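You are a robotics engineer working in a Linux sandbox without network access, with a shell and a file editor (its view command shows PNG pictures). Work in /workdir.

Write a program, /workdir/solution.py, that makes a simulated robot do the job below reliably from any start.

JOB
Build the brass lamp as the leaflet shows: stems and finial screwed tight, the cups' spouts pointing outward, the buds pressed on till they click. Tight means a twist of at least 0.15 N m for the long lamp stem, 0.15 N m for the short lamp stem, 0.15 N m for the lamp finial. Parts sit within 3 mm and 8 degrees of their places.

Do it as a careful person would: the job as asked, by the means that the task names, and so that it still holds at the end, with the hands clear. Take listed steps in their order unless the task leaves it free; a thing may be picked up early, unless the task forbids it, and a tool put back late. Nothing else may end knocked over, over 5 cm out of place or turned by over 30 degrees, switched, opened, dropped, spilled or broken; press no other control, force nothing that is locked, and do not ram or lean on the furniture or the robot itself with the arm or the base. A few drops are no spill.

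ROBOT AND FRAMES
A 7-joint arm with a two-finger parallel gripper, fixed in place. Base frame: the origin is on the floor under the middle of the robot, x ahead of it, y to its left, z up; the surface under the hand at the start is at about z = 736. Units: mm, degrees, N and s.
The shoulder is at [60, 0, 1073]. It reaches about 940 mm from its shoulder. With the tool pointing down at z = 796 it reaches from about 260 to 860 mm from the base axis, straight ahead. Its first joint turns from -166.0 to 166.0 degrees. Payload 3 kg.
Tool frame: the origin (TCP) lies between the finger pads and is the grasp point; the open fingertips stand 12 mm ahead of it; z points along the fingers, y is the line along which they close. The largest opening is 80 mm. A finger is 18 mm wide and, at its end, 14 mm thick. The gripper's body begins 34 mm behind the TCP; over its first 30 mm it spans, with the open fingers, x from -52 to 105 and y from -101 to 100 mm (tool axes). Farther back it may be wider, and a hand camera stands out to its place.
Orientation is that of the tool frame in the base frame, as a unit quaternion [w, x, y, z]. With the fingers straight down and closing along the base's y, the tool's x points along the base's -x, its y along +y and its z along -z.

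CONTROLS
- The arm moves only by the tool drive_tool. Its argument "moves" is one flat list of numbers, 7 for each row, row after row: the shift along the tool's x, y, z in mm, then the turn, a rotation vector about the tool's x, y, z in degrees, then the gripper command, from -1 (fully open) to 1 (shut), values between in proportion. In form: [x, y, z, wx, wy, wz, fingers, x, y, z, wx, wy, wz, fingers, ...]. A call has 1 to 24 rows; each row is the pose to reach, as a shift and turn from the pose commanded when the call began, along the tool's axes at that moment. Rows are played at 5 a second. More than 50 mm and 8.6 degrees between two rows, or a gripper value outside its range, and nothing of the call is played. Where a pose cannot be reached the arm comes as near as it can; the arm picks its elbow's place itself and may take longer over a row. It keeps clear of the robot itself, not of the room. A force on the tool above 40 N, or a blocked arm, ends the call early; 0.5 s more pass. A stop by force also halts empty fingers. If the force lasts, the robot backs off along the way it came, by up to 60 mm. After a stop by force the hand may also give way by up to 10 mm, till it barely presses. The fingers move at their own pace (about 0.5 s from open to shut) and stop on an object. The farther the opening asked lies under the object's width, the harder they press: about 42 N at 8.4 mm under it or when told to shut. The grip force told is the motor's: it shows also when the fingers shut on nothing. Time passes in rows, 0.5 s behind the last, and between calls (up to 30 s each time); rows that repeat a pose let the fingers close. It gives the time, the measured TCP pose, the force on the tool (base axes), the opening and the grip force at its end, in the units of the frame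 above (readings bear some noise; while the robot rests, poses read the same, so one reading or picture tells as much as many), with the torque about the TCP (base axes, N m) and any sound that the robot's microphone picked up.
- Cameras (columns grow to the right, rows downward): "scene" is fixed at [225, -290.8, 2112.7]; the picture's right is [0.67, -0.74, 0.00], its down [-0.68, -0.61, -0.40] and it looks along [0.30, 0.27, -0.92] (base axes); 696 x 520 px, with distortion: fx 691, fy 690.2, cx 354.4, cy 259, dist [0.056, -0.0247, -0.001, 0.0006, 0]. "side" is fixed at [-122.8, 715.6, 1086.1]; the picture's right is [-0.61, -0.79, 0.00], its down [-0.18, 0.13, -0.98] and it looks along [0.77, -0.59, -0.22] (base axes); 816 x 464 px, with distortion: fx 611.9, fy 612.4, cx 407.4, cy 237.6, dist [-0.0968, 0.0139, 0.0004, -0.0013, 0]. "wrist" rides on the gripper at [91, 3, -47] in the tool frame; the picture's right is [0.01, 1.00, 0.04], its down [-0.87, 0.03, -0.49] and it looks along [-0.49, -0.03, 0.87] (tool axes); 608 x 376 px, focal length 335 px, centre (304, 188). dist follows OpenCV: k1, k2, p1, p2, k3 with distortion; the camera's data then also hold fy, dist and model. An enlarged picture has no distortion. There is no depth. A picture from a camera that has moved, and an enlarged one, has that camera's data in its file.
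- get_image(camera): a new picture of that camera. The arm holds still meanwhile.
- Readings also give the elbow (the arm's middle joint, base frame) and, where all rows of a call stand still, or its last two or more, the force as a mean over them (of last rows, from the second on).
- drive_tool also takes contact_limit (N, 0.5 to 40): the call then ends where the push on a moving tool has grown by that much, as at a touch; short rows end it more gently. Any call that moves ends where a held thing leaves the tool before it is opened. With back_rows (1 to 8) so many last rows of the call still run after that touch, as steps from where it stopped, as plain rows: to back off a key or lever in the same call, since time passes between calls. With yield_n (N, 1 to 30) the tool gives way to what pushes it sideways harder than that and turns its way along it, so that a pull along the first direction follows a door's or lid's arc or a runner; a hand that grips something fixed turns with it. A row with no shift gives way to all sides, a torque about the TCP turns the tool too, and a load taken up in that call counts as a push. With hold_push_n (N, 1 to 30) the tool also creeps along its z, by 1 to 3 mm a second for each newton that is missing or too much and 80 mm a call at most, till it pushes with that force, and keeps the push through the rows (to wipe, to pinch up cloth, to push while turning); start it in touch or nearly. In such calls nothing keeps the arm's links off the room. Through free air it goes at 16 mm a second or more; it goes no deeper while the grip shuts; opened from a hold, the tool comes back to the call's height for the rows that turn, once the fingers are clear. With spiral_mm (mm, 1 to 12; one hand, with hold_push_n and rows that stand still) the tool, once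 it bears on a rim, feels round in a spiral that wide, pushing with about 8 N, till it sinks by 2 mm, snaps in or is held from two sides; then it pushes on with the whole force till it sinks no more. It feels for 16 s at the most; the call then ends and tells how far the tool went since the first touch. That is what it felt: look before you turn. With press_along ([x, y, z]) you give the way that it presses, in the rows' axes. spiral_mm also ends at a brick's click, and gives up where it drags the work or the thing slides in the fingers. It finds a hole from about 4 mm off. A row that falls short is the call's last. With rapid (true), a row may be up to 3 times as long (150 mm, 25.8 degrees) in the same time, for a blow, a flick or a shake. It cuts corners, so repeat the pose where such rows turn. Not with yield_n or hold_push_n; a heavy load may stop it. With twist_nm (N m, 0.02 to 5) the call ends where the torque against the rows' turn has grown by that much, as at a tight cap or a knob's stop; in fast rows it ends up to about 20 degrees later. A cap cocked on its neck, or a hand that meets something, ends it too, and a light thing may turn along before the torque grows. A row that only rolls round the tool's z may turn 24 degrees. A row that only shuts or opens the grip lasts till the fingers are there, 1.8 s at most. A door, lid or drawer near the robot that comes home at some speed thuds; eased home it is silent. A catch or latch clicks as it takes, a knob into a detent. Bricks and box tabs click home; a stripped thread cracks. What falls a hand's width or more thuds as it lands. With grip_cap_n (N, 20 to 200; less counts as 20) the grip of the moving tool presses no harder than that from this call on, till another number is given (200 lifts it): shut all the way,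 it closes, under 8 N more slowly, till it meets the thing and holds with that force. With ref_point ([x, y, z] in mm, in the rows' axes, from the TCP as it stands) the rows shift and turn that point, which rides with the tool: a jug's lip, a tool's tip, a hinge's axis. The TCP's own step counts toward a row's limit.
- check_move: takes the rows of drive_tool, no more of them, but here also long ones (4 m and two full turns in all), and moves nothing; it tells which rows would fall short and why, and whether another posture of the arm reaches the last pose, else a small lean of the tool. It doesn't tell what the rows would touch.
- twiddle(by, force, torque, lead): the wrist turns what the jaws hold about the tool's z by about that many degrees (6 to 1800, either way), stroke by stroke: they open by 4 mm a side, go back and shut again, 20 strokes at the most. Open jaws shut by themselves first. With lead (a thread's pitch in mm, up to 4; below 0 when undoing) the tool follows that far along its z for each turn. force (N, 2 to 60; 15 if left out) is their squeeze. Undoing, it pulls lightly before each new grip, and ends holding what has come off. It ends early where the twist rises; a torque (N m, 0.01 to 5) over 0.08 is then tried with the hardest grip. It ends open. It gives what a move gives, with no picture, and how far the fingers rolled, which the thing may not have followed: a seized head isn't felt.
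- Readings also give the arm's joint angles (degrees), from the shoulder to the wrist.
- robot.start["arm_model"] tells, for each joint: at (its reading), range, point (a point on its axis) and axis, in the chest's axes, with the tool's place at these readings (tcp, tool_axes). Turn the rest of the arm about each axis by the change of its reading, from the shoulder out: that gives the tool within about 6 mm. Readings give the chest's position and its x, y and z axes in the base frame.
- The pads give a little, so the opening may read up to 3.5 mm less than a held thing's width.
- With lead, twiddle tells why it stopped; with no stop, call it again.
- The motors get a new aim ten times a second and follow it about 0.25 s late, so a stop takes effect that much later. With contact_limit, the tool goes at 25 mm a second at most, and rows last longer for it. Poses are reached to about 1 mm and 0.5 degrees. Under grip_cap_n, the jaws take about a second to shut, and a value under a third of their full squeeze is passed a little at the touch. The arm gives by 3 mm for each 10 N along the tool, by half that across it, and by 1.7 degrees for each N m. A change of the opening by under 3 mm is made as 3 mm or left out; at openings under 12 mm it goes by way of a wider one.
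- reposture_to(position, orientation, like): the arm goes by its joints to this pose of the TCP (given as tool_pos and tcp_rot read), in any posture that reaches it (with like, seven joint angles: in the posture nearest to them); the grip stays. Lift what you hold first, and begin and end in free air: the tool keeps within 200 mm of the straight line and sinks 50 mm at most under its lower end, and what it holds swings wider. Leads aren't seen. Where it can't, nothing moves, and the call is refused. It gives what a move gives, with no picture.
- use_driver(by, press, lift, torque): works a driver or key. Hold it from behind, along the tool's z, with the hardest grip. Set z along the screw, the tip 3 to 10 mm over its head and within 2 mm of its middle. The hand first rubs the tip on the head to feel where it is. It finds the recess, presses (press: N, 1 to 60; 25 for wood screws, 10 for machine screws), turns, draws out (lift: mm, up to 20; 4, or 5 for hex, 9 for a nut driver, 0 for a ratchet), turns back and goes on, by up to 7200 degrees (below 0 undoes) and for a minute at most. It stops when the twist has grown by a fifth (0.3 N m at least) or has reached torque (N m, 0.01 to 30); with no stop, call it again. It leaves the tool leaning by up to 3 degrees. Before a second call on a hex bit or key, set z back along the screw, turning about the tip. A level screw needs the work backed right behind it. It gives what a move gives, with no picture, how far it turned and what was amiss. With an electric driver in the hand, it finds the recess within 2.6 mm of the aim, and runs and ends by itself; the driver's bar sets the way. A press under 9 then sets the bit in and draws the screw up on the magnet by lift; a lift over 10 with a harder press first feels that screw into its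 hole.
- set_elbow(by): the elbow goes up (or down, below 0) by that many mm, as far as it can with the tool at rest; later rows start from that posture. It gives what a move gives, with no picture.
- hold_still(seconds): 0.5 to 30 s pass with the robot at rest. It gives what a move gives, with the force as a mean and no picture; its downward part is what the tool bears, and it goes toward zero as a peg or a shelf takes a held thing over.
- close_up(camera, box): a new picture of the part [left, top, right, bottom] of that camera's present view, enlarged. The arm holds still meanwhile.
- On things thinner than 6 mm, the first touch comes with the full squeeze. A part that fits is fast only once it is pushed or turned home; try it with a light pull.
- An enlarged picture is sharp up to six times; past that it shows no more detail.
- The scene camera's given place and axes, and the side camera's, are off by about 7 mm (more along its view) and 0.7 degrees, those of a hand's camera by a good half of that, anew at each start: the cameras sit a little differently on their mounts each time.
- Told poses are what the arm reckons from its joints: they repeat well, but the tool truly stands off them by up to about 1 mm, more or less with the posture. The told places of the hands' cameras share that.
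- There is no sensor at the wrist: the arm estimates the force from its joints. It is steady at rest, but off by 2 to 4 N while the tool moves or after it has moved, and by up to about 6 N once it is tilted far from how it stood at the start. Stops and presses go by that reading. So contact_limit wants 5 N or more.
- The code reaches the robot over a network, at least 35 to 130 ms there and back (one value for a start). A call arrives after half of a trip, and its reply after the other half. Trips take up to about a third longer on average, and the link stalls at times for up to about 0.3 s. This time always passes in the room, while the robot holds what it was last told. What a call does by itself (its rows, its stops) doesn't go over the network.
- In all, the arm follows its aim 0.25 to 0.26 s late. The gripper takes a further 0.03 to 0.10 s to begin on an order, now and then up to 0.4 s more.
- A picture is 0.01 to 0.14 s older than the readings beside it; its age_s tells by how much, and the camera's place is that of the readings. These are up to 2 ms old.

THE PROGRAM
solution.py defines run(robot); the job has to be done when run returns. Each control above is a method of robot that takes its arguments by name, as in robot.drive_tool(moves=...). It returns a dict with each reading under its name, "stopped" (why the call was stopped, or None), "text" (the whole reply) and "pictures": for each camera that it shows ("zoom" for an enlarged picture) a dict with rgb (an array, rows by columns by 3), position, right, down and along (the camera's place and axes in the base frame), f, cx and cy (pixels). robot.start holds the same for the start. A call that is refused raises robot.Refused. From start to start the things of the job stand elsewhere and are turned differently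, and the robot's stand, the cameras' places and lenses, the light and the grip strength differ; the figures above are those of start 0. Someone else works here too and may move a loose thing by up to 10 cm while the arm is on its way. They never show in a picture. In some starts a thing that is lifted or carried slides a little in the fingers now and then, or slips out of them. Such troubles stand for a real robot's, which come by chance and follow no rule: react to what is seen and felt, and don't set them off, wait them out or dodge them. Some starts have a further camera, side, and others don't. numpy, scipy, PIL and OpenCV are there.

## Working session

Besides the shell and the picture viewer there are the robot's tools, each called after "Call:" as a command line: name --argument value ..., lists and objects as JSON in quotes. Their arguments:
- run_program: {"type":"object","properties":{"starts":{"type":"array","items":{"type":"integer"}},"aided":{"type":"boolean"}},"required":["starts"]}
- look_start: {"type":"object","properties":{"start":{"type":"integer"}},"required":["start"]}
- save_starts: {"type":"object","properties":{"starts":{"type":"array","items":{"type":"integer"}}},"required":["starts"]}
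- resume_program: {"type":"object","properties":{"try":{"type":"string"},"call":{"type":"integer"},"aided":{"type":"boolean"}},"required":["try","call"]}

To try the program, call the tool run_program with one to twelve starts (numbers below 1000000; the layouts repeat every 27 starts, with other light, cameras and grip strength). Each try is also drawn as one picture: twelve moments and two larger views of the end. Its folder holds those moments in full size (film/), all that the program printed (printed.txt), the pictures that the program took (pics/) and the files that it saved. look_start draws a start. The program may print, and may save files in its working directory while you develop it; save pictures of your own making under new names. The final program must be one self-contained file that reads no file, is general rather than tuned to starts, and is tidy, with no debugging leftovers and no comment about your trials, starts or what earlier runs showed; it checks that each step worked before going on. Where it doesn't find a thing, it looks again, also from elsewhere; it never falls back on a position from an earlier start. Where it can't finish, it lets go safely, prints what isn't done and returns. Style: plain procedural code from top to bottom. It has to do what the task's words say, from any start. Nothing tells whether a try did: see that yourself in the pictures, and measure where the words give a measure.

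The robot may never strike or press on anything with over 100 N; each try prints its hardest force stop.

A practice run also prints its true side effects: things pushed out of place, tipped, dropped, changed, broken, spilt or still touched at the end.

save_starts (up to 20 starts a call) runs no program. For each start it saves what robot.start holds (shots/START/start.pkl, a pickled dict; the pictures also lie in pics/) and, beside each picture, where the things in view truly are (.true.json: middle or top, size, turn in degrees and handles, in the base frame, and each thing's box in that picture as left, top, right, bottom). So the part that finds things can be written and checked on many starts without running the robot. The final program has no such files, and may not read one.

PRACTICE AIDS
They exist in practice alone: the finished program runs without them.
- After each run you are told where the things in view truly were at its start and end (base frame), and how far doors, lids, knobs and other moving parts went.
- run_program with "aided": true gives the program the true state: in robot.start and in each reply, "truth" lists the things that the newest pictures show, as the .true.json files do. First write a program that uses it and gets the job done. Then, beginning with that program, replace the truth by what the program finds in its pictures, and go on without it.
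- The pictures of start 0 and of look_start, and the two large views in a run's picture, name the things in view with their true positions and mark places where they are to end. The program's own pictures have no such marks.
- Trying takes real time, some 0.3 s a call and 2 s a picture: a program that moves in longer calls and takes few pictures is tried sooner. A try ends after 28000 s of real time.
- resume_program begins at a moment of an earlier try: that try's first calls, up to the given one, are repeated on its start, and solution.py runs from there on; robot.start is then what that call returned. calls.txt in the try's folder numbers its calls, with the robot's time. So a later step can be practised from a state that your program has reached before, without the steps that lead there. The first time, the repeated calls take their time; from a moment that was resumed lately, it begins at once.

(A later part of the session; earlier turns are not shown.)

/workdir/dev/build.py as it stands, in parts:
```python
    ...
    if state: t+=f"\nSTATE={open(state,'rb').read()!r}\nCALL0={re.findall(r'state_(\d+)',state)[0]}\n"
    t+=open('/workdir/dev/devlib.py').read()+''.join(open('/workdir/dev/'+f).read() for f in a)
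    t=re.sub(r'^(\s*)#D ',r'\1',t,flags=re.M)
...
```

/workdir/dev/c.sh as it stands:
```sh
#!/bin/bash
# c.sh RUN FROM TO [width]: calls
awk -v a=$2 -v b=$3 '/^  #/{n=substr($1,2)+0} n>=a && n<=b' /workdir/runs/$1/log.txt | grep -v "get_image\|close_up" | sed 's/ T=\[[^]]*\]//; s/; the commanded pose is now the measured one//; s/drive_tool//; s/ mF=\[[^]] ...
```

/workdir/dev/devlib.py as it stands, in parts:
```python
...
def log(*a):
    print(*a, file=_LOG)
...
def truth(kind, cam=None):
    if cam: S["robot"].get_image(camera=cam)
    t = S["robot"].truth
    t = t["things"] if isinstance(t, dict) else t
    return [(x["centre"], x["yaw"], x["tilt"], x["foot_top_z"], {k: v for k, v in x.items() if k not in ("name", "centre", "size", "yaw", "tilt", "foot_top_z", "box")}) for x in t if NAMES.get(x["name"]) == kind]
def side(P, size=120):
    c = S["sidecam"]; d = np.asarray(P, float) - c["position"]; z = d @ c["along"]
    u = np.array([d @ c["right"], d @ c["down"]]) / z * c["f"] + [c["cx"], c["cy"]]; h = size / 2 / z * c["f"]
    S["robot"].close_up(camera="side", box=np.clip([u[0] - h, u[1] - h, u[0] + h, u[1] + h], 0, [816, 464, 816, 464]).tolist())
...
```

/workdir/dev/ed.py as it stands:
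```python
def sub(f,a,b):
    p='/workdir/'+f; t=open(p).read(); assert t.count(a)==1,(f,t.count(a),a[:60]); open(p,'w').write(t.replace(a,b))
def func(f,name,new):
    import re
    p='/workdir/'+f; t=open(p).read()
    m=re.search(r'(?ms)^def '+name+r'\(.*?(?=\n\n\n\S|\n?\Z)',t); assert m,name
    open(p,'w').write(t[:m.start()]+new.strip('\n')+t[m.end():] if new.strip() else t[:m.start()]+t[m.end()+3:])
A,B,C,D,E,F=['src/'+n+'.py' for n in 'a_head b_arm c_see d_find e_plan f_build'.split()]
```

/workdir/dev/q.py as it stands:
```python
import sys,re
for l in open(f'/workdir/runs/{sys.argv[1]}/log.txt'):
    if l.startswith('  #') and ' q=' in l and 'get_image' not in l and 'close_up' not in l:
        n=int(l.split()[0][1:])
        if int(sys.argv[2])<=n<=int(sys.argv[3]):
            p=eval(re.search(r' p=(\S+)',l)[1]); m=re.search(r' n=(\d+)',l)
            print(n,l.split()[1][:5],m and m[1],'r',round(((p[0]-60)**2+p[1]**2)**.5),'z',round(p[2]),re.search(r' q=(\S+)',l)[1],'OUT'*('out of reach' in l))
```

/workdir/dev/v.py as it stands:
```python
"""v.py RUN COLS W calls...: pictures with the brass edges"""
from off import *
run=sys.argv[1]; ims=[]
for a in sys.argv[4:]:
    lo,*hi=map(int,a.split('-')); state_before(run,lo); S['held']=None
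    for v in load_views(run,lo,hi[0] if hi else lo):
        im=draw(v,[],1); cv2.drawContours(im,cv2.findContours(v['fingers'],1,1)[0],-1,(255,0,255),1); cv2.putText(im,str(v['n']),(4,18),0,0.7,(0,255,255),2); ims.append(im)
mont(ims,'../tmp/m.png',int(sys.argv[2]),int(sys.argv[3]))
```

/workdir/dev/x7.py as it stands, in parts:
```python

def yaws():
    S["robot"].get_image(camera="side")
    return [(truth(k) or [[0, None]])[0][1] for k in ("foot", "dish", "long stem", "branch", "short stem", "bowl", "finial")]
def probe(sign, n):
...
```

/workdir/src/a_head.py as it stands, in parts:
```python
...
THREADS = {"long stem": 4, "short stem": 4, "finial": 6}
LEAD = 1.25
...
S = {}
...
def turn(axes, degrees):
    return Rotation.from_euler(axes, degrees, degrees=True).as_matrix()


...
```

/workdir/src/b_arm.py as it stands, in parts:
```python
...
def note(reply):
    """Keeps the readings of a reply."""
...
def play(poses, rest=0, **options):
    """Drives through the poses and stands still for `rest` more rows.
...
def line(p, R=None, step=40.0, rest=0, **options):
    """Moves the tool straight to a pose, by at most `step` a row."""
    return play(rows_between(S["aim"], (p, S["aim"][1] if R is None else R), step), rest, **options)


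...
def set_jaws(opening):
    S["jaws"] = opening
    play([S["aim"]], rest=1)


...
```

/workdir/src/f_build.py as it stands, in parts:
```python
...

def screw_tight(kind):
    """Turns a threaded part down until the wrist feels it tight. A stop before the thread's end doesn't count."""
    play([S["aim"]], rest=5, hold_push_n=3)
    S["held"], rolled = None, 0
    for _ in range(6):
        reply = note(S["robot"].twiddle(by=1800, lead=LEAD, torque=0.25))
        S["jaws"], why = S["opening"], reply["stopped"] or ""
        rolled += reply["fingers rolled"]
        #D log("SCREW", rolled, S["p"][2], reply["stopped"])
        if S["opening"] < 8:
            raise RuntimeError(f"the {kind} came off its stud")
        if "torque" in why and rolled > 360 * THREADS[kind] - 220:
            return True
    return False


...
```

```bash
cd /workdir/dev && cat > e7.py <<'E'
from ed import *
func(F,"screw_tight",'''
def twist_while_rolling(degrees):
    """Rolls the hand forward degree by degree, and gives the mean torque against it over the last eight."""
    p, R = S["aim"]
    return np.mean([line(p, R @ turn("z", k + 1))["wrist_torque"][2] for k in range(degrees)][-8:])


def last_turn():
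    """Turns a part that is screwed down a little farther in the hardest grip, and gives the twist that this takes."""
    opening = S["jaws"]
    line(S["aim"][0], S["aim"][1] @ turn("z", -22))
    idle = twist_while_rolling(10)
    set_jaws(0)
    twist = twist_while_rolling(10) - idle
    set_jaws(opening)
    #D log("LAST TURN", f"{idle:.2f} {twist:.2f}", yaws())
    return twist


def screw_tight(kind):
    """Turns a threaded part down, and tells whether it came tight. A stop before the thread's end doesn't count."""
    play([S["aim"]], rest=5, hold_push_n=3)
    S["held"], rolled = None, 0
    #D log("CAUGHT", kind, yaws())
    for _ in range(6):
        reply = note(S["robot"].twiddle(by=1800, lead=LEAD, torque=0.25))
        S["jaws"] = S["opening"]
        rolled += reply["fingers rolled"]
        #D log("SCREW", rolled, S["p"][2], reply["stopped"], yaws())
        if S["opening"] < 8:
            raise RuntimeError(f"the {kind} came off its stud")
        if "torque" in (reply["stopped"] or "") and rolled > 360 * THREADS[kind] - 220:
            if last_turn() > 0.22 or last_turn() > 0.18:
                return True
    return False
''')
sub('dev/devlib.py','def side(P','''def yaws():
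    return [(truth(k) or [[0, None]])[0][1] for k in ("foot", "dish", "long stem", "branch", "short stem", "bowl", "finial")] if S["robot"].truth else ""
def side(P''')
E
python3 e7.py; cd ..; grep -n "MISHAP" runs/020_start12[08]/log.txt runs/020_start131/log.txt| cut -c1-250; python3 dev/q.py 020_start120 736 750; grep "calibrated" runs/020_*/log.txt | cut -c1-200
```

```text
runs/020_start120/log.txt:1013:MISHAP the arm fell short of a pose ['mount', 'travel', 'play']
runs/020_start128/log.txt:141:MISHAP the hand finds no free way ['survey', 'look_over', 'go_and_look', 'travel']
runs/020_start128/log.txt:225:MISHAP the hand finds no free way ['survey', 'look_over', 'go_and_look', 'travel']
runs/020_start128/log.txt:320:MISHAP the hand finds no free way ['survey', 'look_over', 'go_and_look', 'travel']
runs/020_start131/log.txt:40:MISHAP the views of the foot disagree ['survey', 'find_bearings', 'calibrate']
runs/020_start131/log.txt:189:MISHAP the fingers met something on their way to the finial ['pick_up']
runs/020_start131/log.txt:326:MISHAP the long stem isn't where it was ['close_in']
736 drive 2 r 816 z 872 [36,51,3,79,-25,21,-144] 
738 drive 3 r 841 z 815 [35,63,3,66,-25,22,-146] 
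740 drive 2 r 846 z 806 [35,66,3,63,-25,23,-146] 
741 drive 11 r 870 z 762 [36,82,6,39,-22,30,-152] 
742 drive 2 r 870 z 763 [36,82,5,39,-22,30,-151] 
743 drive 7 r 817 z 873 [36,51,2,79,-24,21,-145] 
744 drive 24 r 693 z 974 [61,59,-1,36,6,109,-4] 
745 drive 6 r 668 z 1014 [63,63,0,25,10,123,20] OUT
746 drive 9 r 543 z 1057 [75,0,-1,121,0,58,27] 
748 drive 10 r 528 z 1058 [69,-2,-6,123,0,58,-23] 
750 drive 9 r 442 z 1007 [77,-19,3,154,0,30,2] 
runs/020_start120/log.txt:calibrated [326.43 626.79 730.97] [-1.16 -1.47  0.72] [-0.08 -0.2   0.44] [0.9  0.93 0.97 0.98 0.97 0.87]
runs/020_start121/log.txt:calibrated [565.39 390.43 739.79] [-4.12 -0.42 -7.14] [-0.    0.14  0.16] [0.96 0.92 0.99 0.96 0.99 0.97 0.96]
runs/020_start122/log.txt:calibrated [210.53 625.74 739.92] [-0.48  0.51 -0.42] [-0.52 -0.09 -0.26] [0.93 0.92 0.97 0.99 0.96 0.98 0.94]
runs/020_start123/log.txt:calibrated [561.06 115.   736.77] [ 0.66  2.96 -4.39] [-0.11 -0.14  0.55] [0.96 0.94 0.98 0.98 0.95 0.96 0.96]
runs/020_start124/log.txt:calibrated [609.93  83.54 736.66] [-4.19  2.84 -3.15] [-0.25 -0.25 -0.23] [0.92 0.9  0.95 0.94 0.97 0.96 0.95]
runs/020_start125/log.txt:calibrated [540.3   20.51 740.77] [1.9  2.38 4.39] [-0.36 -0.58 -0.2 ] [0.93 0.95 0.97 0.97 0.93 0.96 0.98]
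runs/020_start126/log.txt:calibrated [585.24  41.91 734.68] [  0.85  -1.46 -13.9 ] [-0.19 -0.39 -0.27] [0.94 0.89 0.96 0.98 0.96 0.98 0.95]
runs/020_start127/log.txt:calibrated [531.03 320.37 742.  ] [2.84 1.99 0.54] [ 0.19  0.06 -0.55] [0.9  0.89 0.9  0.97 0.96 0.97 0.89]
runs/020_start128/log.txt:calibrated [525.99 431.54 733.27] [ 2.35  2.39 -8.41] [-0.1  -0.12  0.02] [0.96 0.95 0.98 0.98 0.97 0.98 0.96]
runs/020_start129/log.txt:calibrated [535.31 185.3  743.26] [ 1.54  1.48 -1.55] [-0.03 -0.18  0.11] [0.86 0.87 0.97 0.99 0.97 0.97 0.96]
runs/020_start130/log.txt:calibrated [597.42 397.51 743.04] [-2.22  0.36 -2.55] [-0.03 -0.19  0.01] [0.95 0.95 0.98 0.98 0.98 0.96]
runs/020_start131/log.txt:calibrated [495.55 443.72 739.15] [ 4.35  2.1  -1.96] [-0.31 -0.13 -0.85] [0.93 0.9  0.98 0.01 0.01 0.01 0.02]
runs/020_start131/log.txt:calibrated [527.91 482.51 734.53] [5.34 1.52 2.35] [-0.21 -0.35 -0.35] [0.94 0.91 0.97 0.95 0.97 0.81]
```

```bash
cd /workdir && dev/c.sh 020_start131 424 492 170 | grep -v "^  #" | cut -c1-200; sed -n 132,143p runs/020_start128/log.txt | cut -c1-200;  sed -n 220,226p runs/020_start128/log.txt | cut -c1-200; sed -n 315,321p runs/020_start128/log.txt | cut -c1-200; grep -A18 "STOCK" runs/020_start128/log.txt | head -22; grep -n "puzzles\|forget" runs/020_start128/log.txt | cut -c1-200
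```

```text
PICK cup [565.86  89.32 734.05] tilt 0 score 0.94 {'p': array([565.86,  89.32, 749.05]), 'width': 39.9, 'regrasps': 0, 'cost': -36.84311823409467, 'jaws': 51.9} 6.0370913
HOLD cup [-0.03  0.2  -0.12] [ 0.  0. -0.] 0.64 -> 0.65 taken
HOLD cup [ 2.35  0.63 -6.72] [ -0.13 -19.02  -7.61] 0.64 -> 0.78 taken
HOLD cup [ 1.2   0.57 -5.81] [ -0.45 -20.33  -8.02] 0.64 -> 0.79 
HOLD cup [ 0.02  0.23 -0.54] [-0.  0.  0.] 0.54 -> 0.60 taken
HOLD cup [-2.61  0.17  7.03] [-0.12 21.08  6.67] 0.54 -> 0.97 taken
HOLD cup [-3.85  1.13  3.24] [  6.48 -88.64   7.23] 0.54 -> 0.93 
HOLD cup [-0.02 -0.41  0.35] [-0.  0.  0.] 0.89 -> 0.96 taken
HOLD cup [-0.06 -0.41  0.49] [-0.11  0.31  0.08] 0.89 -> 0.96 
HOLD cup [-0.06 -0.41  0.49] [-0.11  0.31  0.08] 0.89 -> 0.96 
SET DOWN cup {'p': array([406.43, 280.52, 750.  ]), 'width': 39.0, 'spot': array([406.31, 279.65, 734.53]), 'regrasps': 0, 'cost': 23.95058614863187, 'jaws': 51.0} lean 1
   touch [ 0.47  0.08 -0.9 ]
CHECKPOINT 452 built 5 cpu 51
PICK cup [635.24 173.77 742.91] tilt 0 score 0.94 {'p': array([635.24, 173.77, 757.91]), 'width': 39.9, 'regrasps': 0, 'cost': -39.91063684315276, 'jaws': 51.9} 3.3066511
HOLD cup [-0.03  0.09  0.91] [ 0. -0. -0.] 0.53 -> 0.67 taken
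HOLD cup [ 1.99  0.54 -4.82] [ -0.07 -15.98  -8.26] 0.53 -> 0.80 taken
HOLD cup [ 0.78  0.48 -3.77] [ -0.48 -16.91  -8.73] 0.53 -> 0.80 
HOLD cup [ 0.    0.03 -0.56] [-0. -0.  0.] 0.54 -> 0.61 taken
HOLD cup [-2.27 -0.21  6.06] [-0.05 18.14  7.44] 0.54 -> 0.96 taken
HOLD cup [-5.19  0.38  3.85] [  4.76 -89.75   6.61] 0.54 -> 0.95 
HOLD cup [-0.03  0.22 -0.02] [-0.  0. -0.] 0.95 -> 0.95 taken
HOLD cup [-0.07  0.32  0.18] [-0.1   0.39 -0.24] 0.95 -> 0.95 
HOLD cup [-0.07  0.32  0.18] [-0.1   0.39 -0.24] 0.95 -> 0.95 
SET DOWN cup {'p': array([268.48, 359.12, 750.96]), 'width': 39.1, 'spot': array([268.12, 359.24, 734.53]), 'regrasps': 0, 'cost': 32.051316724809425, 'jaws': 51.1} lean 
   touch [ 0.12  1.08 -1.26]
CHECKPOINT 480 built 5 cpu 56
PICK cup [668.36  95.86 742.65] tilt 0 score 0.89 {'p': array([668.36,  95.86, 757.65]), 'width': 39.9, 'regrasps': 0, 'cost': -32.91319879471398, 'jaws': 51.9} 2.4148365
  #101 get_image camera=wrist -> 
  #102 drive_tool n=8 to=[14.9,-136.2,-4.5,3.0,-0.0,10.0,-1.0] -> t=143.6 p=[740.3,329.9,917.0] F=[-0.8,1.3,-0.4] mF=[-0.55,1.23,-0.54] T=[-0.26,-0.1,0.07] op=79.9 gf=0.1 q=[40,40,-17,90,18,35,-11]
  #103 set_elbow by=300 -> t=144.4 p=[740.2,330.1,916.9] F=[-0.7,1.3,-0.4] T=[-0.26,-0.1,0.07] op=79.9 gf=0.0 q=[40,40,-17,90,18,35,-11] out of reach,approached as far as the arm can=row 1
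  #104 drive_tool n=1 to=[1.0,0.0,0.7,-0.3,-0.1,0.2,-1.0] -> t=145.2 p=[739.8,329.8,916.0] F=[-1.5,0.6,0.2] T=[-0.23,-0.22,0.06] op=79.9 gf=0.1 q=[40,40,-16,90,18,34,-12]
  #105 get_image camera=wrist -> 
  #106 drive_tool n=8 to=[14.9,-136.2,-4.5,3.0,0.0,10.0,-1.0] -> t=147.4 p=[787.9,201.7,915.5] F=[0.4,0.9,0.5] mF=[0.11,0.43,-0.06] T=[0.0,0.02,0.1] op=79.9 gf=0.1 q=[30,40,-18,90,20,35,-13]
  #107 set_elbow by=300 -> t=148.5 p=[788.0,201.3,916.0] F=[0.5,1.0,0.2] T=[-0.04,0.0,0.02] op=79.9 gf=0.0 q=[23,39,-9,90,10,34,-7] out of reach,approached as far as the arm can=row 1
  #108 drive_tool n=1 to=[-0.0,0.2,0.0,0.2,0.1,-0.1,-1.0] -> t=149.2 p=[787.9,201.6,915.0] F=[0.3,1.3,0.1] T=[-0.09,-0.01,0.04] op=79.9 gf=0.1 q=[23,39,-9,90,10,34,-7]
  #109 get_image camera=wrist -> 
MISHAP the hand finds no free way ['survey', 'look_over', 'go_and_look', 'travel']
  #110 drive_tool n=2 to=[0.0,0.0,0.0,0.0,0.0,0.0,-1.0] -> t=150.3 p=[787.9,201.6,915.1] F=[0.3,1.3,0.1] mF=[0.34,1.32,0.06] T=[-0.1,-0.02,0.04] op=79.9 gf=0.1 q=[23,39,-9,90,10,34,-7]
  #111 drive_tool contact_limit=7 n=14 to=[-2.7,-0.0,-68.7,0.0,0.0,0.0,-1.0] -> t=153.7 p=[771.2,196.3,981.4] F=[0.2,1.2,-0.6] T=[-0.06,-0.05,-0.01] op=79.9 gf=0.0 q=[24,30,-10,94,8,38,-6]
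  #178 set_elbow by=300 -> t=251.8 p=[787.9,201.8,915.7] F=[0.1,1.0,-1.0] T=[-0.07,-0.15,0.02] op=79.9 gf=0.0 q=[19,38,-4,90,5,33,-4] out of reach,approached as far as the arm can=row 1
  #179 drive_tool n=1 to=[-0.1,-0.4,-0.3,0.2,-0.2,-0.1,-1.0] -> t=252.6 p=[787.9,201.8,915.7] F=[0.0,1.0,-1.0] T=[-0.07,-0.15,0.02] op=79.9 gf=0.0 q=[19,38,-4,90,5,33,-4]
  #180 get_image camera=wrist -> 
  #181 drive_tool n=8 to=[14.9,-136.2,-4.5,3.0,0.0,10.0,-1.0] -> t=254.8 p=[812.2,66.5,915.2] F=[-0.8,1.5,0.5] mF=[-0.62,0.99,0.47] T=[-0.2,-0.13,0.02] op=79.9 gf=0.0 q=[10,38,-6,90,7,33,-6]
  #182 get_image camera=wrist -> 
MISHAP the hand finds no free way ['survey', 'look_over', 'go_and_look', 'travel']
  #183 drive_tool n=2 to=[0.0,0.0,0.0,0.0,0.0,0.0,-1.0] -> t=255.9 p=[812.3,66.4,915.2] F=[-0.8,1.5,0.5] mF=[-0.79,1.49,0.47] T=[-0.2,-0.13,0.02] op=79.9 gf=0.1 q=[10,38,-6,90,7,33,-6]
  #261 set_elbow by=300 -> t=364.3 p=[787.8,201.9,915.6] F=[1.2,-0.4,0.1] T=[0.06,-0.03,0.1] op=79.9 gf=0.1 q=[19,38,-5,90,6,33,-5] out of reach,approached as far as the arm can=row 1
  #262 drive_tool n=1 to=[-0.2,-0.5,-0.3,0.2,-0.1,-0.1,-1.0] -> t=365.2 p=[788.2,201.9,916.2] F=[0.3,-0.1,0.7] T=[-0.04,-0.04,0.04] op=79.9 gf=0.0 q=[20,38,-5,90,6,33,-5]
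  #263 get_image camera=wrist -> 
  #264 drive_tool n=8 to=[14.9,-136.2,-4.5,3.0,-0.0,10.0,-1.0] -> t=367.4 p=[812.6,66.6,916.3] F=[-0.8,0.6,0.4] mF=[-0.63,0.61,0.55] T=[-0.14,-0.06,-0.02] op=79.9 gf=0.0 q=[11,38,-7,90,8,34,-6]
  #265 get_image camera=wrist -> 
MISHAP the hand finds no free way ['survey', 'look_over', 'go_and_look', 'travel']
  #266 drive_tool n=2 to=[0.0,0.0,0.0,0.0,0.0,0.0,-1.0] -> t=368.5 p=[812.5,66.7,916.3] F=[-0.8,0.6,0.4] mF=[-0.84,0.63,0.39] T=[-0.14,-0.07,-0.02] op=79.9 gf=0.0 q=[11,38,-7,90,8,34,-6]
STOCK [] 
   branch [343.75 763.73 741.39] r=815 tilt=0 0.90 
   long stem [356.66 520.67 755.98] r=599 tilt=89 0.89 
   short stem [381.34 558.12 741.37] r=644 tilt=0 0.90 
   dish [730.25 353.61 740.82] r=758 tilt=0 0.96 
   cup [703.36 188.61 741.06] r=670 tilt=0 0.93 
   cup [619.67 242.89 741.12] r=610 tilt=0 0.93 
   cup [710.45  13.15 733.11] r=650 tilt=0 0.94 
   cup [543.17 225.99 741.33] r=533 tilt=0 0.94 
   cup [603.81   6.09 733.22] r=544 tilt=0 0.94 
   finial [684.56 544.42 745.81] r=828 tilt=90 0.91 
   bud [593.03 350.26 748.63] r=638 tilt=90 0.95 
   bud [651.43 334.14 741.23] r=679 tilt=0 0.88 
   bud [511.07 329.35 740.45] r=558 tilt=90 0.98 
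   bud [783.33 155.1  748.63] r=740 tilt=90 0.97 
   bud [ 253.47 1116.01  740.16] r=1133 tilt=90 0.64 
   bud [815.67 160.77 748.52] r=772 tilt=90 0.91 
   bowl [874.73 262.04 738.92] r=856 tilt=16 0.69
CHECKPOINT 313 built 0 cpu 37
92:puzzles [array([876.84, 262.42, 746.27]), array([ 94.74, 823.91, 746.27]), array([240.83, 951.12, 746.27]), array([126.21, 865.68, 746.27])]
184:puzzles [array([877.06, 262.54, 746.27]), array([126.12, 864.6 , 746.27])]
268:puzzles [array([877.36, 262.83, 746.27]), array([126.  , 865.33, 746.27]), array([ 93.33, 826.4 , 746.27])]
365:puzzles [array([877.42, 262.52, 746.27]), array([124.22, 864.77, 746.27]), array([ 93.06, 823.33, 746.27])]
```

```bash
cd /workdir/dev && grep -n "recognise.*87[0-9]\. \+26" ../runs/020_start128/log.txt | cut -c1-200 | head; ../dev/c.sh 020_start128 996 1030 170 2>/dev/null | head -0; cd ..; dev/c.sh 020_start128 996 1030 170 | grep -v "^  #" | cut -c1-180; grep "get_image\|close_up" runs/020_start128/calls.txt | awk '$1>996 && $1<1008'; grep "close_up" runs/020_start131/calls.txt | awk '$1>426 && $1<470'; cd dev; python3 v.py 020_start128 3 500 1001 1003 1005; cp ../tmp/m.png ../tmp/m1.png
```

```text
70:  recognise [877. 262. 746.] [('cup', 0, 0.46), ('cup', 0, 0.45), ('cup', 0, 0.45), ('cup', 0, 0.46)] 5
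72:  recognise [878. 266. 746.] [('cup', 0, 0.49), ('cup', 0, 0.48), ('cup', 0, 0.44), ('cup', 0, 0.45), ('long stem', 84, 0.24)] 5
79:  recognise [879. 263. 746.] [('finial', 90, 0.29), ('short stem', 89, 0.24), ('finial', 94, 0.32), ('short stem', 92, 0.25), ('cup', 156, 0.52)] 5
103:  recognise [875. 264. 746.] [('cup', 0, 0.34), ('cup', 0, 0.4), ('cup', 0, 0.34), ('cup', 0, 0.34), ('cup', 100, 0.37)] 3
104:  recognise [875. 263. 746.] [('long stem', 87, 0.18), ('long stem', 94, 0.18), ('cup', 0, 0.38), ('cup', 0, 0.3), ('cup', 0, 0.4)] 3
105:  recognise [872. 264. 746.] [('cup', 0, 0.4), ('cup', 0, 0.37), ('cup', 0, 0.37), ('cup', 0, 0.37), ('finial', 92, 0.22)] 3
179:  recognise [877. 263. 746.] [('cup', 0, 0.51), ('cup', 0, 0.53), ('cup', 0, 0.5), ('cup', 0, 0.53)] 2
180:  recognise [877. 266. 746.] [('cup', 0, 0.53), ('cup', 0, 0.52), ('cup', 180, 0.53), ('cup', 180, 0.53), ('long stem', 78, 0.3)] 3
195:  recognise [876. 264. 746.] [('cup', 0, 0.31), ('cup', 0, 0.31), ('cup', 0, 0.4), ('cup', 0, 0.31), ('finial', 80, 0.27)] 3
196:  recognise [876. 262. 746.] [('long stem', 87, 0.17), ('long stem', 95, 0.19), ('cup', 0, 0.35), ('cup', 0, 0.4), ('cup', 0, 0.29)] 3
LAMP [518.46 426.64 733.16] [-0.44 -0.53 -0.53] turn 0.1 score 0.90
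   TWIST cup [ 0.26  0.36 -0.62] -0.4 score 0.92 yaw -158.6
   TWIST cup [ 0.23 -0.23 -0.37] -0.1 score 0.94 yaw -86.2
   TWIST cup [ 0.41 -0.48 -0.58] -1.5 score 0.83 yaw -15.7
   TWIST cup [-0.71  0.83 -0.31] 1.0 score 0.92 yaw 130.9
   TWIST cup [-0.14 -0.03 -0.6 ] 0.1 score 0.82 yaw 58.0
CHECKPOINT 999 built 14 cpu 103
PICK bowl [874.49 262.48 741.22] tilt 19 score 0.96 {'p': array([878.32, 267.63, 763.78]), 'width': 22, 'regrasps': 1, 'cost': 84.74879392252956, 'jaws': 34} 32.174398800
HOLD bowl [-0.25 -0.12  0.92] [-0. -0.  0.] 0.88 -> 0.96 taken
HOLD bowl [-0.08 -0.1   0.91] [ 0.06 -1.52  0.35] 0.88 -> 0.96 
HOLD bowl [-0.08 -0.1   0.91] [ 0.06 -1.52  0.35] 0.88 -> 0.96 
SET DOWN bowl {'p': array([535.43, 127.98, 756.29]), 'width': 22.5, 'spot': array([533.52, 126.38, 733.27]), 'regrasps': 0, 'cost': 19.110890988541204, 'jaws': 34.5} lean
   touch [-0.03  0.12  0.61]
CHECKPOINT 1027 built 14 cpu 105
997 1631.5 s get_image
999 1635.3 s get_image
1001 1640.0 s get_image
1003 1641.0 s get_image
1005 1642.4 s get_image
434 867.5 s close_up
438 874.7 s close_up
440 878.6 s close_up
464 909.9 s close_up
466 915.1 s close_up
468 918.3 s close_up
```

View /workdir/tmp/m1.png

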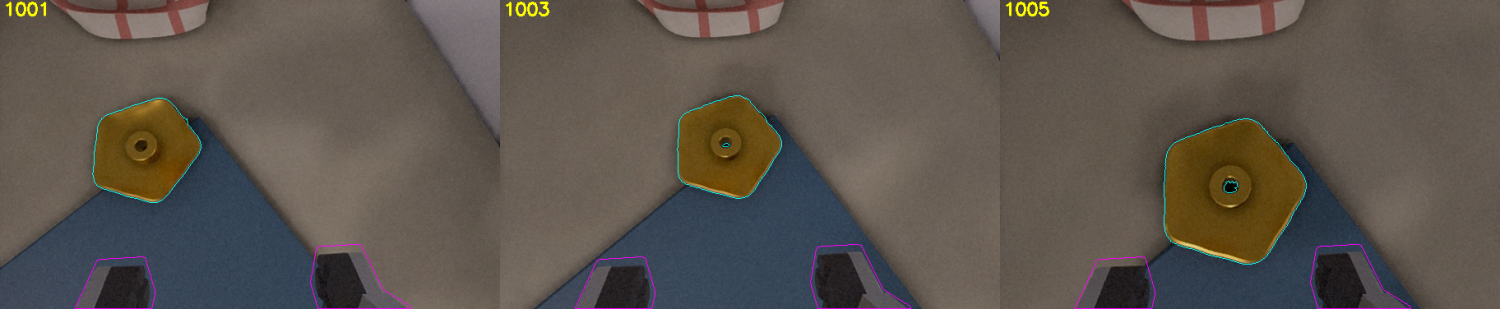

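```bash
cd /workdir/dev && python3 v.py 020_start131 3 500 434 438 464; cd ..; grep -h "^HOLD" runs/01[57]_*/log.txt runs/020_*/log.txt | python3 -c "
import sys,re
L=sys.stdin.read().split('\n')[:-1]
print(len(L))
" ; for d in runs/017_* runs/020_*; do grep "^HOLD" $d/log.txt | awk -v d=$d '{a[NR%3]=$0} NR%3==0 && (a[2] ~ /taken/ || a[0] ~ /taken/) {n=split(a[1],x,"] "); print substr(d,6,3) substr(d,15), x[n], "|", (a[0] ~ /taken/ ? a[0] : a[2])}'; done | cut -c1-150
```

```text
2404
017109 0.15 -> 0.23  | HOLD long stem [-11.06  -0.1    0.27] [ -0.84 -34.15  -3.36] 0.15 -> 0.54 taken
017110 0.39 -> 0.40  | HOLD long stem [-9.18 -0.04  3.8 ] [  0.72 -28.03   2.8 ] 0.39 -> 0.68 taken
017110 0.14 -> 0.23  | HOLD branch [ 0.07 -0.   -1.54] [ 0.82 -0.98 -4.59] 0.14 -> 0.82 taken
017110 0.11 -> 0.65 taken | HOLD bud [-1.15 -1.11 -3.41] [  0.33 -12.31 -22.52] 0.11 -> 0.88 taken
017111 0.39 -> 0.55 taken | HOLD branch [0.16 0.02 0.14] [-0.04 -0.45 -2.2 ] 0.39 -> 0.93 taken
017111 0.21 -> 0.51  | HOLD bud [-2.38  2.47  1.31] [ -0.2   -5.87 -36.15] 0.21 -> 0.97 taken
017111 0.37 -> 0.58 taken | HOLD bud [ 1.31 -2.5  -1.15] [ 0.36 -1.88  8.12] 0.37 -> 0.74 taken
017112 0.54 -> 0.68 taken | HOLD cup [-0.23  0.2   1.28] [-0.06  1.75 -5.7 ] 0.54 -> 0.96 taken
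017112 0.50 -> 0.58 taken | HOLD bud [12.43 -0.75 -3.97] [-2.88 90.89  2.9 ] 0.50 -> 0.78 taken
017112 0.51 -> 0.61 taken | HOLD bud [-12.37   0.26   3.73] [ -4.36 -91.21  -4.37] 0.51 -> 0.77 taken
017113 0.36 -> 0.50  | HOLD bud [ 4.22 -0.43 -0.18] [ -0.04 -24.   -13.21] 0.36 -> 0.95 taken
017113 0.36 -> 0.43  | HOLD bud [ 4.52  0.12 -2.24] [ -2.43 -35.04 -23.02] 0.36 -> 0.75 taken
017113 0.41 -> 0.48  | HOLD bud [ 7.47 -0.5  -5.44] [-8.76 84.33 10.34] 0.41 -> 0.74 taken
017114 0.23 -> 0.48  | HOLD bud [ 2.42  3.02 -1.69] [-0.   -0.04 41.75] 0.23 -> 0.98 taken
017114 0.06 -> 0.69 taken | HOLD cup [0.25 0.24 3.33] [-0.08 -1.97  2.86] 0.06 -> 0.83 taken
017115 0.71 -> 0.81 taken | HOLD bud [-0.08  0.1  -0.59] [ 0.    0.64 -6.07] 0.71 -> 0.94 taken
017115 0.22 -> 0.48  | HOLD bud [ 1.03  0.45 -7.31] [ 19.53  77.95 -21.43] 0.22 -> 0.74 taken
017115 0.10 -> 0.22  | HOLD branch [ 0.24  0.17 -0.17] [-0.2  -0.77  5.79] 0.10 -> 0.94 taken
017115 0.38 -> 0.77 taken | HOLD bowl [-0.7  -0.24  4.73] [-0.49  4.03 -2.62] 0.38 -> 0.94 taken
017116 0.22 -> 0.35  | HOLD bud [-2.23  2.27 -0.92] [  0.   -10.6  -39.55] 0.22 -> 0.99 taken
017116 0.33 -> 0.41  | HOLD bud [-4.32  0.55  2.55] [  1.5  -20.82  15.76] 0.33 -> 0.77 taken
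017116 0.33 -> 0.47  | HOLD bud [ 2.51 -1.4   1.91] [-0.05 29.36 32.03] 0.33 -> 0.97 taken
017117 0.72 -> 0.81 taken | HOLD branch [-0.14 -0.06  0.36] [ 0.23  0.21 -0.8 ] 0.72 -> 0.94 taken
017118 0.20 -> 0.29  | HOLD long stem [-7.9   0.12 -1.51] [ -2.82 -38.96  -7.53] 0.20 -> 0.55 taken
017118 0.69 -> 0.69 taken | HOLD bowl [-0.11  0.07  0.38] [-0.68  2.06  4.18] 0.69 -> 0.98 taken
017119 0.22 -> 0.31  | HOLD branch [-0.01  0.51 -1.14] [-0.71 -0.4   3.06] 0.22 -> 0.95 taken
017119 0.23 -> 0.54 taken | HOLD bud [-2.19  2.27  1.69] [  0.12 -12.44 -36.89] 0.23 -> 0.92 taken
020120 0.12 -> 0.20  | HOLD branch [ 0.09 -0.12  0.24] [ 1.08 -0.66 -4.44] 0.12 -> 0.91 taken
020120 0.41 -> 0.54 taken | HOLD bud [ 1.37 -1.09  1.77] [-0.27 17.79  8.18] 0.41 -> 0.76 taken
020120 0.87 -> 0.86 taken | HOLD bud [11.05  0.16 -2.65] [-0.65 66.89  1.03] 0.87 -> 0.99 taken
020120 0.47 -> 0.68 taken | HOLD bud [-1.89  1.08 -1.27] [-0.05 18.15  4.96] 0.47 -> 0.82 taken
020120 0.65 -> 0.74 taken | HOLD finial [-1.39 -0.07  0.04] [ 0.01 -2.57  0.12] 0.65 -> 0.91 taken
020122 0.47 -> 0.51  | HOLD bud [-0.59  0.28  0.74] [-0.27  8.77 -4.38] 0.47 -> 0.85 taken
020122 0.12 -> 0.83 taken | HOLD cup [ 0.22 -0.11  1.63] [ 0.2  -2.    5.25] 0.12 -> 0.97 taken
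020122 0.45 -> 0.47  | HOLD cup [-0.58  0.34 -1.2 ] [0.07 5.07 3.24] 0.45 -> 0.90 taken
020123 0.41 -> 0.82 taken | HOLD cup [0.26 0.06 1.08] [ 0.05 -2.19  1.31] 0.41 -> 0.99 taken
020123 0.59 -> 0.76 taken | HOLD cup [0.15 0.06 0.63] [-0.09 -1.06  4.2 ] 0.59 -> 0.96 taken
020125 0.65 -> 0.78 taken | HOLD dish [-0.54 -0.   -0.59] [0.09 1.39 0.99] 0.65 -> 0.90 taken
020125 0.36 -> 0.68 taken | HOLD bud [1.17 0.79 0.92] [-0.03 -2.49 12.11] 0.36 -> 0.99 taken
020125 0.73 -> 0.87 taken | HOLD bowl [-1.69 -0.06  1.31] [-0.03 -0.59 -0.25] 0.73 -> 0.99 taken
020126 0.62 -> 0.62 taken | HOLD cup [-0.42  0.39 -0.54] [-0.1   3.62 -1.25] 0.62 -> 0.85 taken
020126 0.56 -> 0.77 taken | HOLD bud [ 1.13 -0.71  0.36] [  0.01  -1.7  -10.76] 0.56 -> 1.00 taken
020127 0.70 -> 0.79 taken | HOLD bud [0.09 0.21 0.55] [-0.   -1.24 -6.95] 0.70 -> 1.00 taken
020127 0.47 -> 0.51  | HOLD finial [ 8.37 -0.12 -3.27] [  0.02 -20.36   0.37] 0.47 -> 0.58 taken
020128 0.36 -> 0.37  | HOLD long stem [-4.95 -0.3   3.05] [-0.17 -7.52 -2.15] 0.36 -> 0.82 taken
020128 0.16 -> 0.79 taken | HOLD bowl [-0.33 -0.17  5.6 ] [-0.29  1.32  2.77] 0.16 -> 0.92 taken
020129 0.15 -> 0.31  | HOLD branch [ 0.1  -0.01  0.89] [-0.1  -0.01 -4.28] 0.15 -> 0.93 taken
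020129 0.81 -> 0.81 taken | HOLD cup [ 0.02 -0.01 -0.2 ] [ 0.14 -0.03 -4.68] 0.81 -> 0.96 taken
020130 0.71 -> 0.87 taken | HOLD cup [ 7.8   0.78 -6.83] [-1.64 86.9   1.62] 0.71 -> 0.99 taken
020130 0.69 -> 0.73 taken | HOLD cup [-9.27  0.02  8.72] [  0.75 -88.49   1.25] 0.69 -> 0.95 taken
020131 0.64 -> 0.65 taken | HOLD cup [ 2.35  0.63 -6.72] [ -0.13 -19.02  -7.61] 0.64 -> 0.78 taken
020131 0.54 -> 0.60 taken | HOLD cup [-2.61  0.17  7.03] [-0.12 21.08  6.67] 0.54 -> 0.97 taken
020131 0.53 -> 0.67 taken | HOLD cup [ 1.99  0.54 -4.82] [ -0.07 -15.98  -8.26] 0.53 -> 0.80 taken
020131 0.54 -> 0.61 taken | HOLD cup [-2.27 -0.21  6.06] [-0.05 18.14  7.44] 0.54 -> 0.96 taken
020131 0.47 -> 0.62 taken | HOLD cup [ 2.28  0.9  -5.48] [ -0.11 -18.37  -8.55] 0.47 -> 0.81 taken
020131 0.61 -> 0.62 taken | HOLD cup [-2.45 -0.41  7.14] [-0.08 19.73  7.11] 0.61 -> 0.96 taken
020131 0.60 -> 0.65 taken | HOLD cup [ 2.38  0.69 -6.18] [ -0.12 -19.22  -8.11] 0.60 -> 0.79 taken
020131 0.52 -> 0.59 taken | HOLD cup [-2.61  0.3   7.  ] [-0.09 21.11  7.71] 0.52 -> 0.97 taken
```

View /workdir/tmp/m.png

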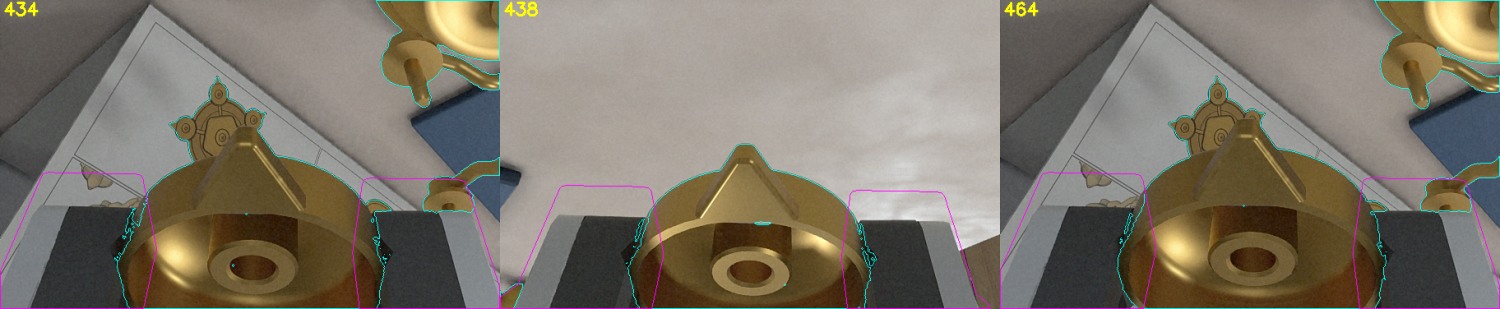

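```bash
cd /workdir; python3 - <<'E'
import glob,re,numpy as np
sc=[]
for f in sorted(glob.glob('runs/017*/log.txt')+glob.glob('runs/020*/log.txt')):
    L=[l for l in open(f).read().split('\n') if not l.startswith('  #')]
    i=0
    while i<len(L):
        if L[i].startswith('HOLD'):
            s=[float(re.search(r'-> ([\d.]+)',l)[1]) for l in L[i:i+3]]
            sc.append(max(s[:2]))
            if max(s)<0.68: print(f[5:17],L[i].split('[')[0],s,'|',[l[:34] for l in L[i+3:i+8] if l.startswith(('SLIP','SET','MISHAP','   touch'))], [re.search(r'tilt \S+',l)[0] for l in L[i+3:i+9] if l.startswith('PICK')][:1])
            i+=3
        else: i+=1
print(np.percentile(sc,[2,5,10,25,50]))
E
```

```text
017_start109 HOLD long stem  [0.23, 0.23, 0.54] | ["SET DOWN long stem {'p': array([34", '   touch [0.56 0.75 5.09]'] []
017_start109 HOLD long stem  [0.53, 0.52, 0.52] | ["SET DOWN long stem {'p': array([34", '   touch [0.56 0.75 5.09]'] ['tilt 0']
017_start109 HOLD bud  [0.57, 0.57, 0.47] | ['SLIP ON bud -0.0 [-0.37 -0.7   0.0'] ['tilt 90']
017_start109 HOLD bud  [0.47, 0.47, 0.47] | ["SET DOWN bud {'p': array([ 515.86,", '   touch [ 0.64  0.32 -0.4 ]'] ['tilt 0']
017_start110 HOLD long stem  [0.63, 0.62, 0.62] | ["SET DOWN long stem {'p': array([43", '   touch [ 0.55 -0.4   1.72]'] ['tilt 0']
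017_start112 HOLD bud  [0.6, 0.6, 0.61] | ["SET DOWN bud {'p': array([548.04, ", '   touch [-0.14 -0.28  0.2 ]'] ['tilt 0']
017_start113 HOLD bud  [0.32, 0.44, 0.43] | ["SET DOWN bud {'p': array([ 510.04,", '   touch [0.66 0.09 4.03]'] ['tilt 0']
017_start113 HOLD bud  [0.45, 0.49, 0.49] | ["SET DOWN bud {'p': array([ 514.89,", '   touch [-0.19 -0.32  1.85]'] ['tilt 0']
017_start118 HOLD long stem  [0.29, 0.32, 0.55] | ["SET DOWN long stem {'p': array([48", '   touch [-0.36  0.43  5.98]'] []
017_start118 HOLD long stem  [0.6, 0.6, 0.6] | ["SET DOWN long stem {'p': array([48", '   touch [-0.36  0.43  5.98]'] ['tilt 90']
017_start119 HOLD bud  [0.6, 0.6, 0.63] | ['SLIP ON bud 1.0 [-0.17  0.35 -1.03'] ['tilt 90']
020_start120 HOLD bud  [0.5, 0.46, 0.5] | ['SLIP ON bud 1.3 [ 0.54  0.61 -1.31'] ['tilt 90']
020_start121 HOLD long stem  [0.55, 0.55, 0.31] | ["SET DOWN long stem {'p': array([24", '   touch [-0.2   0.31 -0.59]'] ['tilt 0']
020_start123 HOLD bud  [0.22, 0.22, 0.22] | ["SET DOWN bud {'p': array([ 598.85,", '   touch [ 0.55 -0.76  0.23]'] ['tilt 0']
020_start127 HOLD finial  [0.51, 0.58, 0.35] | ["SET DOWN finial {'p': array([253.1", '   touch [ 0.18 -0.34  2.45]'] []
020_start127 HOLD finial  [0.36, 0.51, 0.41] | ["SET DOWN finial {'p': array([253.1", '   touch [ 0.18 -0.34  2.45]'] ['tilt 0']
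020_start129 HOLD bud  [0.66, 0.62, 0.61] | ['SLIP ON bud 0.0 [-0.48 -0.14 -0.02'] ['tilt 90']
020_start131 HOLD bud  [0.64, 0.58, 0.57] | ["SET DOWN bud {'p': array([570.63, ", '   touch [-0.13 -0.04 -0.26]'] ['tilt 0']
020_start131 HOLD bud  [0.16, 0.16, 0.13] | ['SLIP ON bud 0.7 [-0.79  0.25 -0.71'] ['tilt 90']
[0.532  0.7175 0.79   0.89   0.955 ]
```

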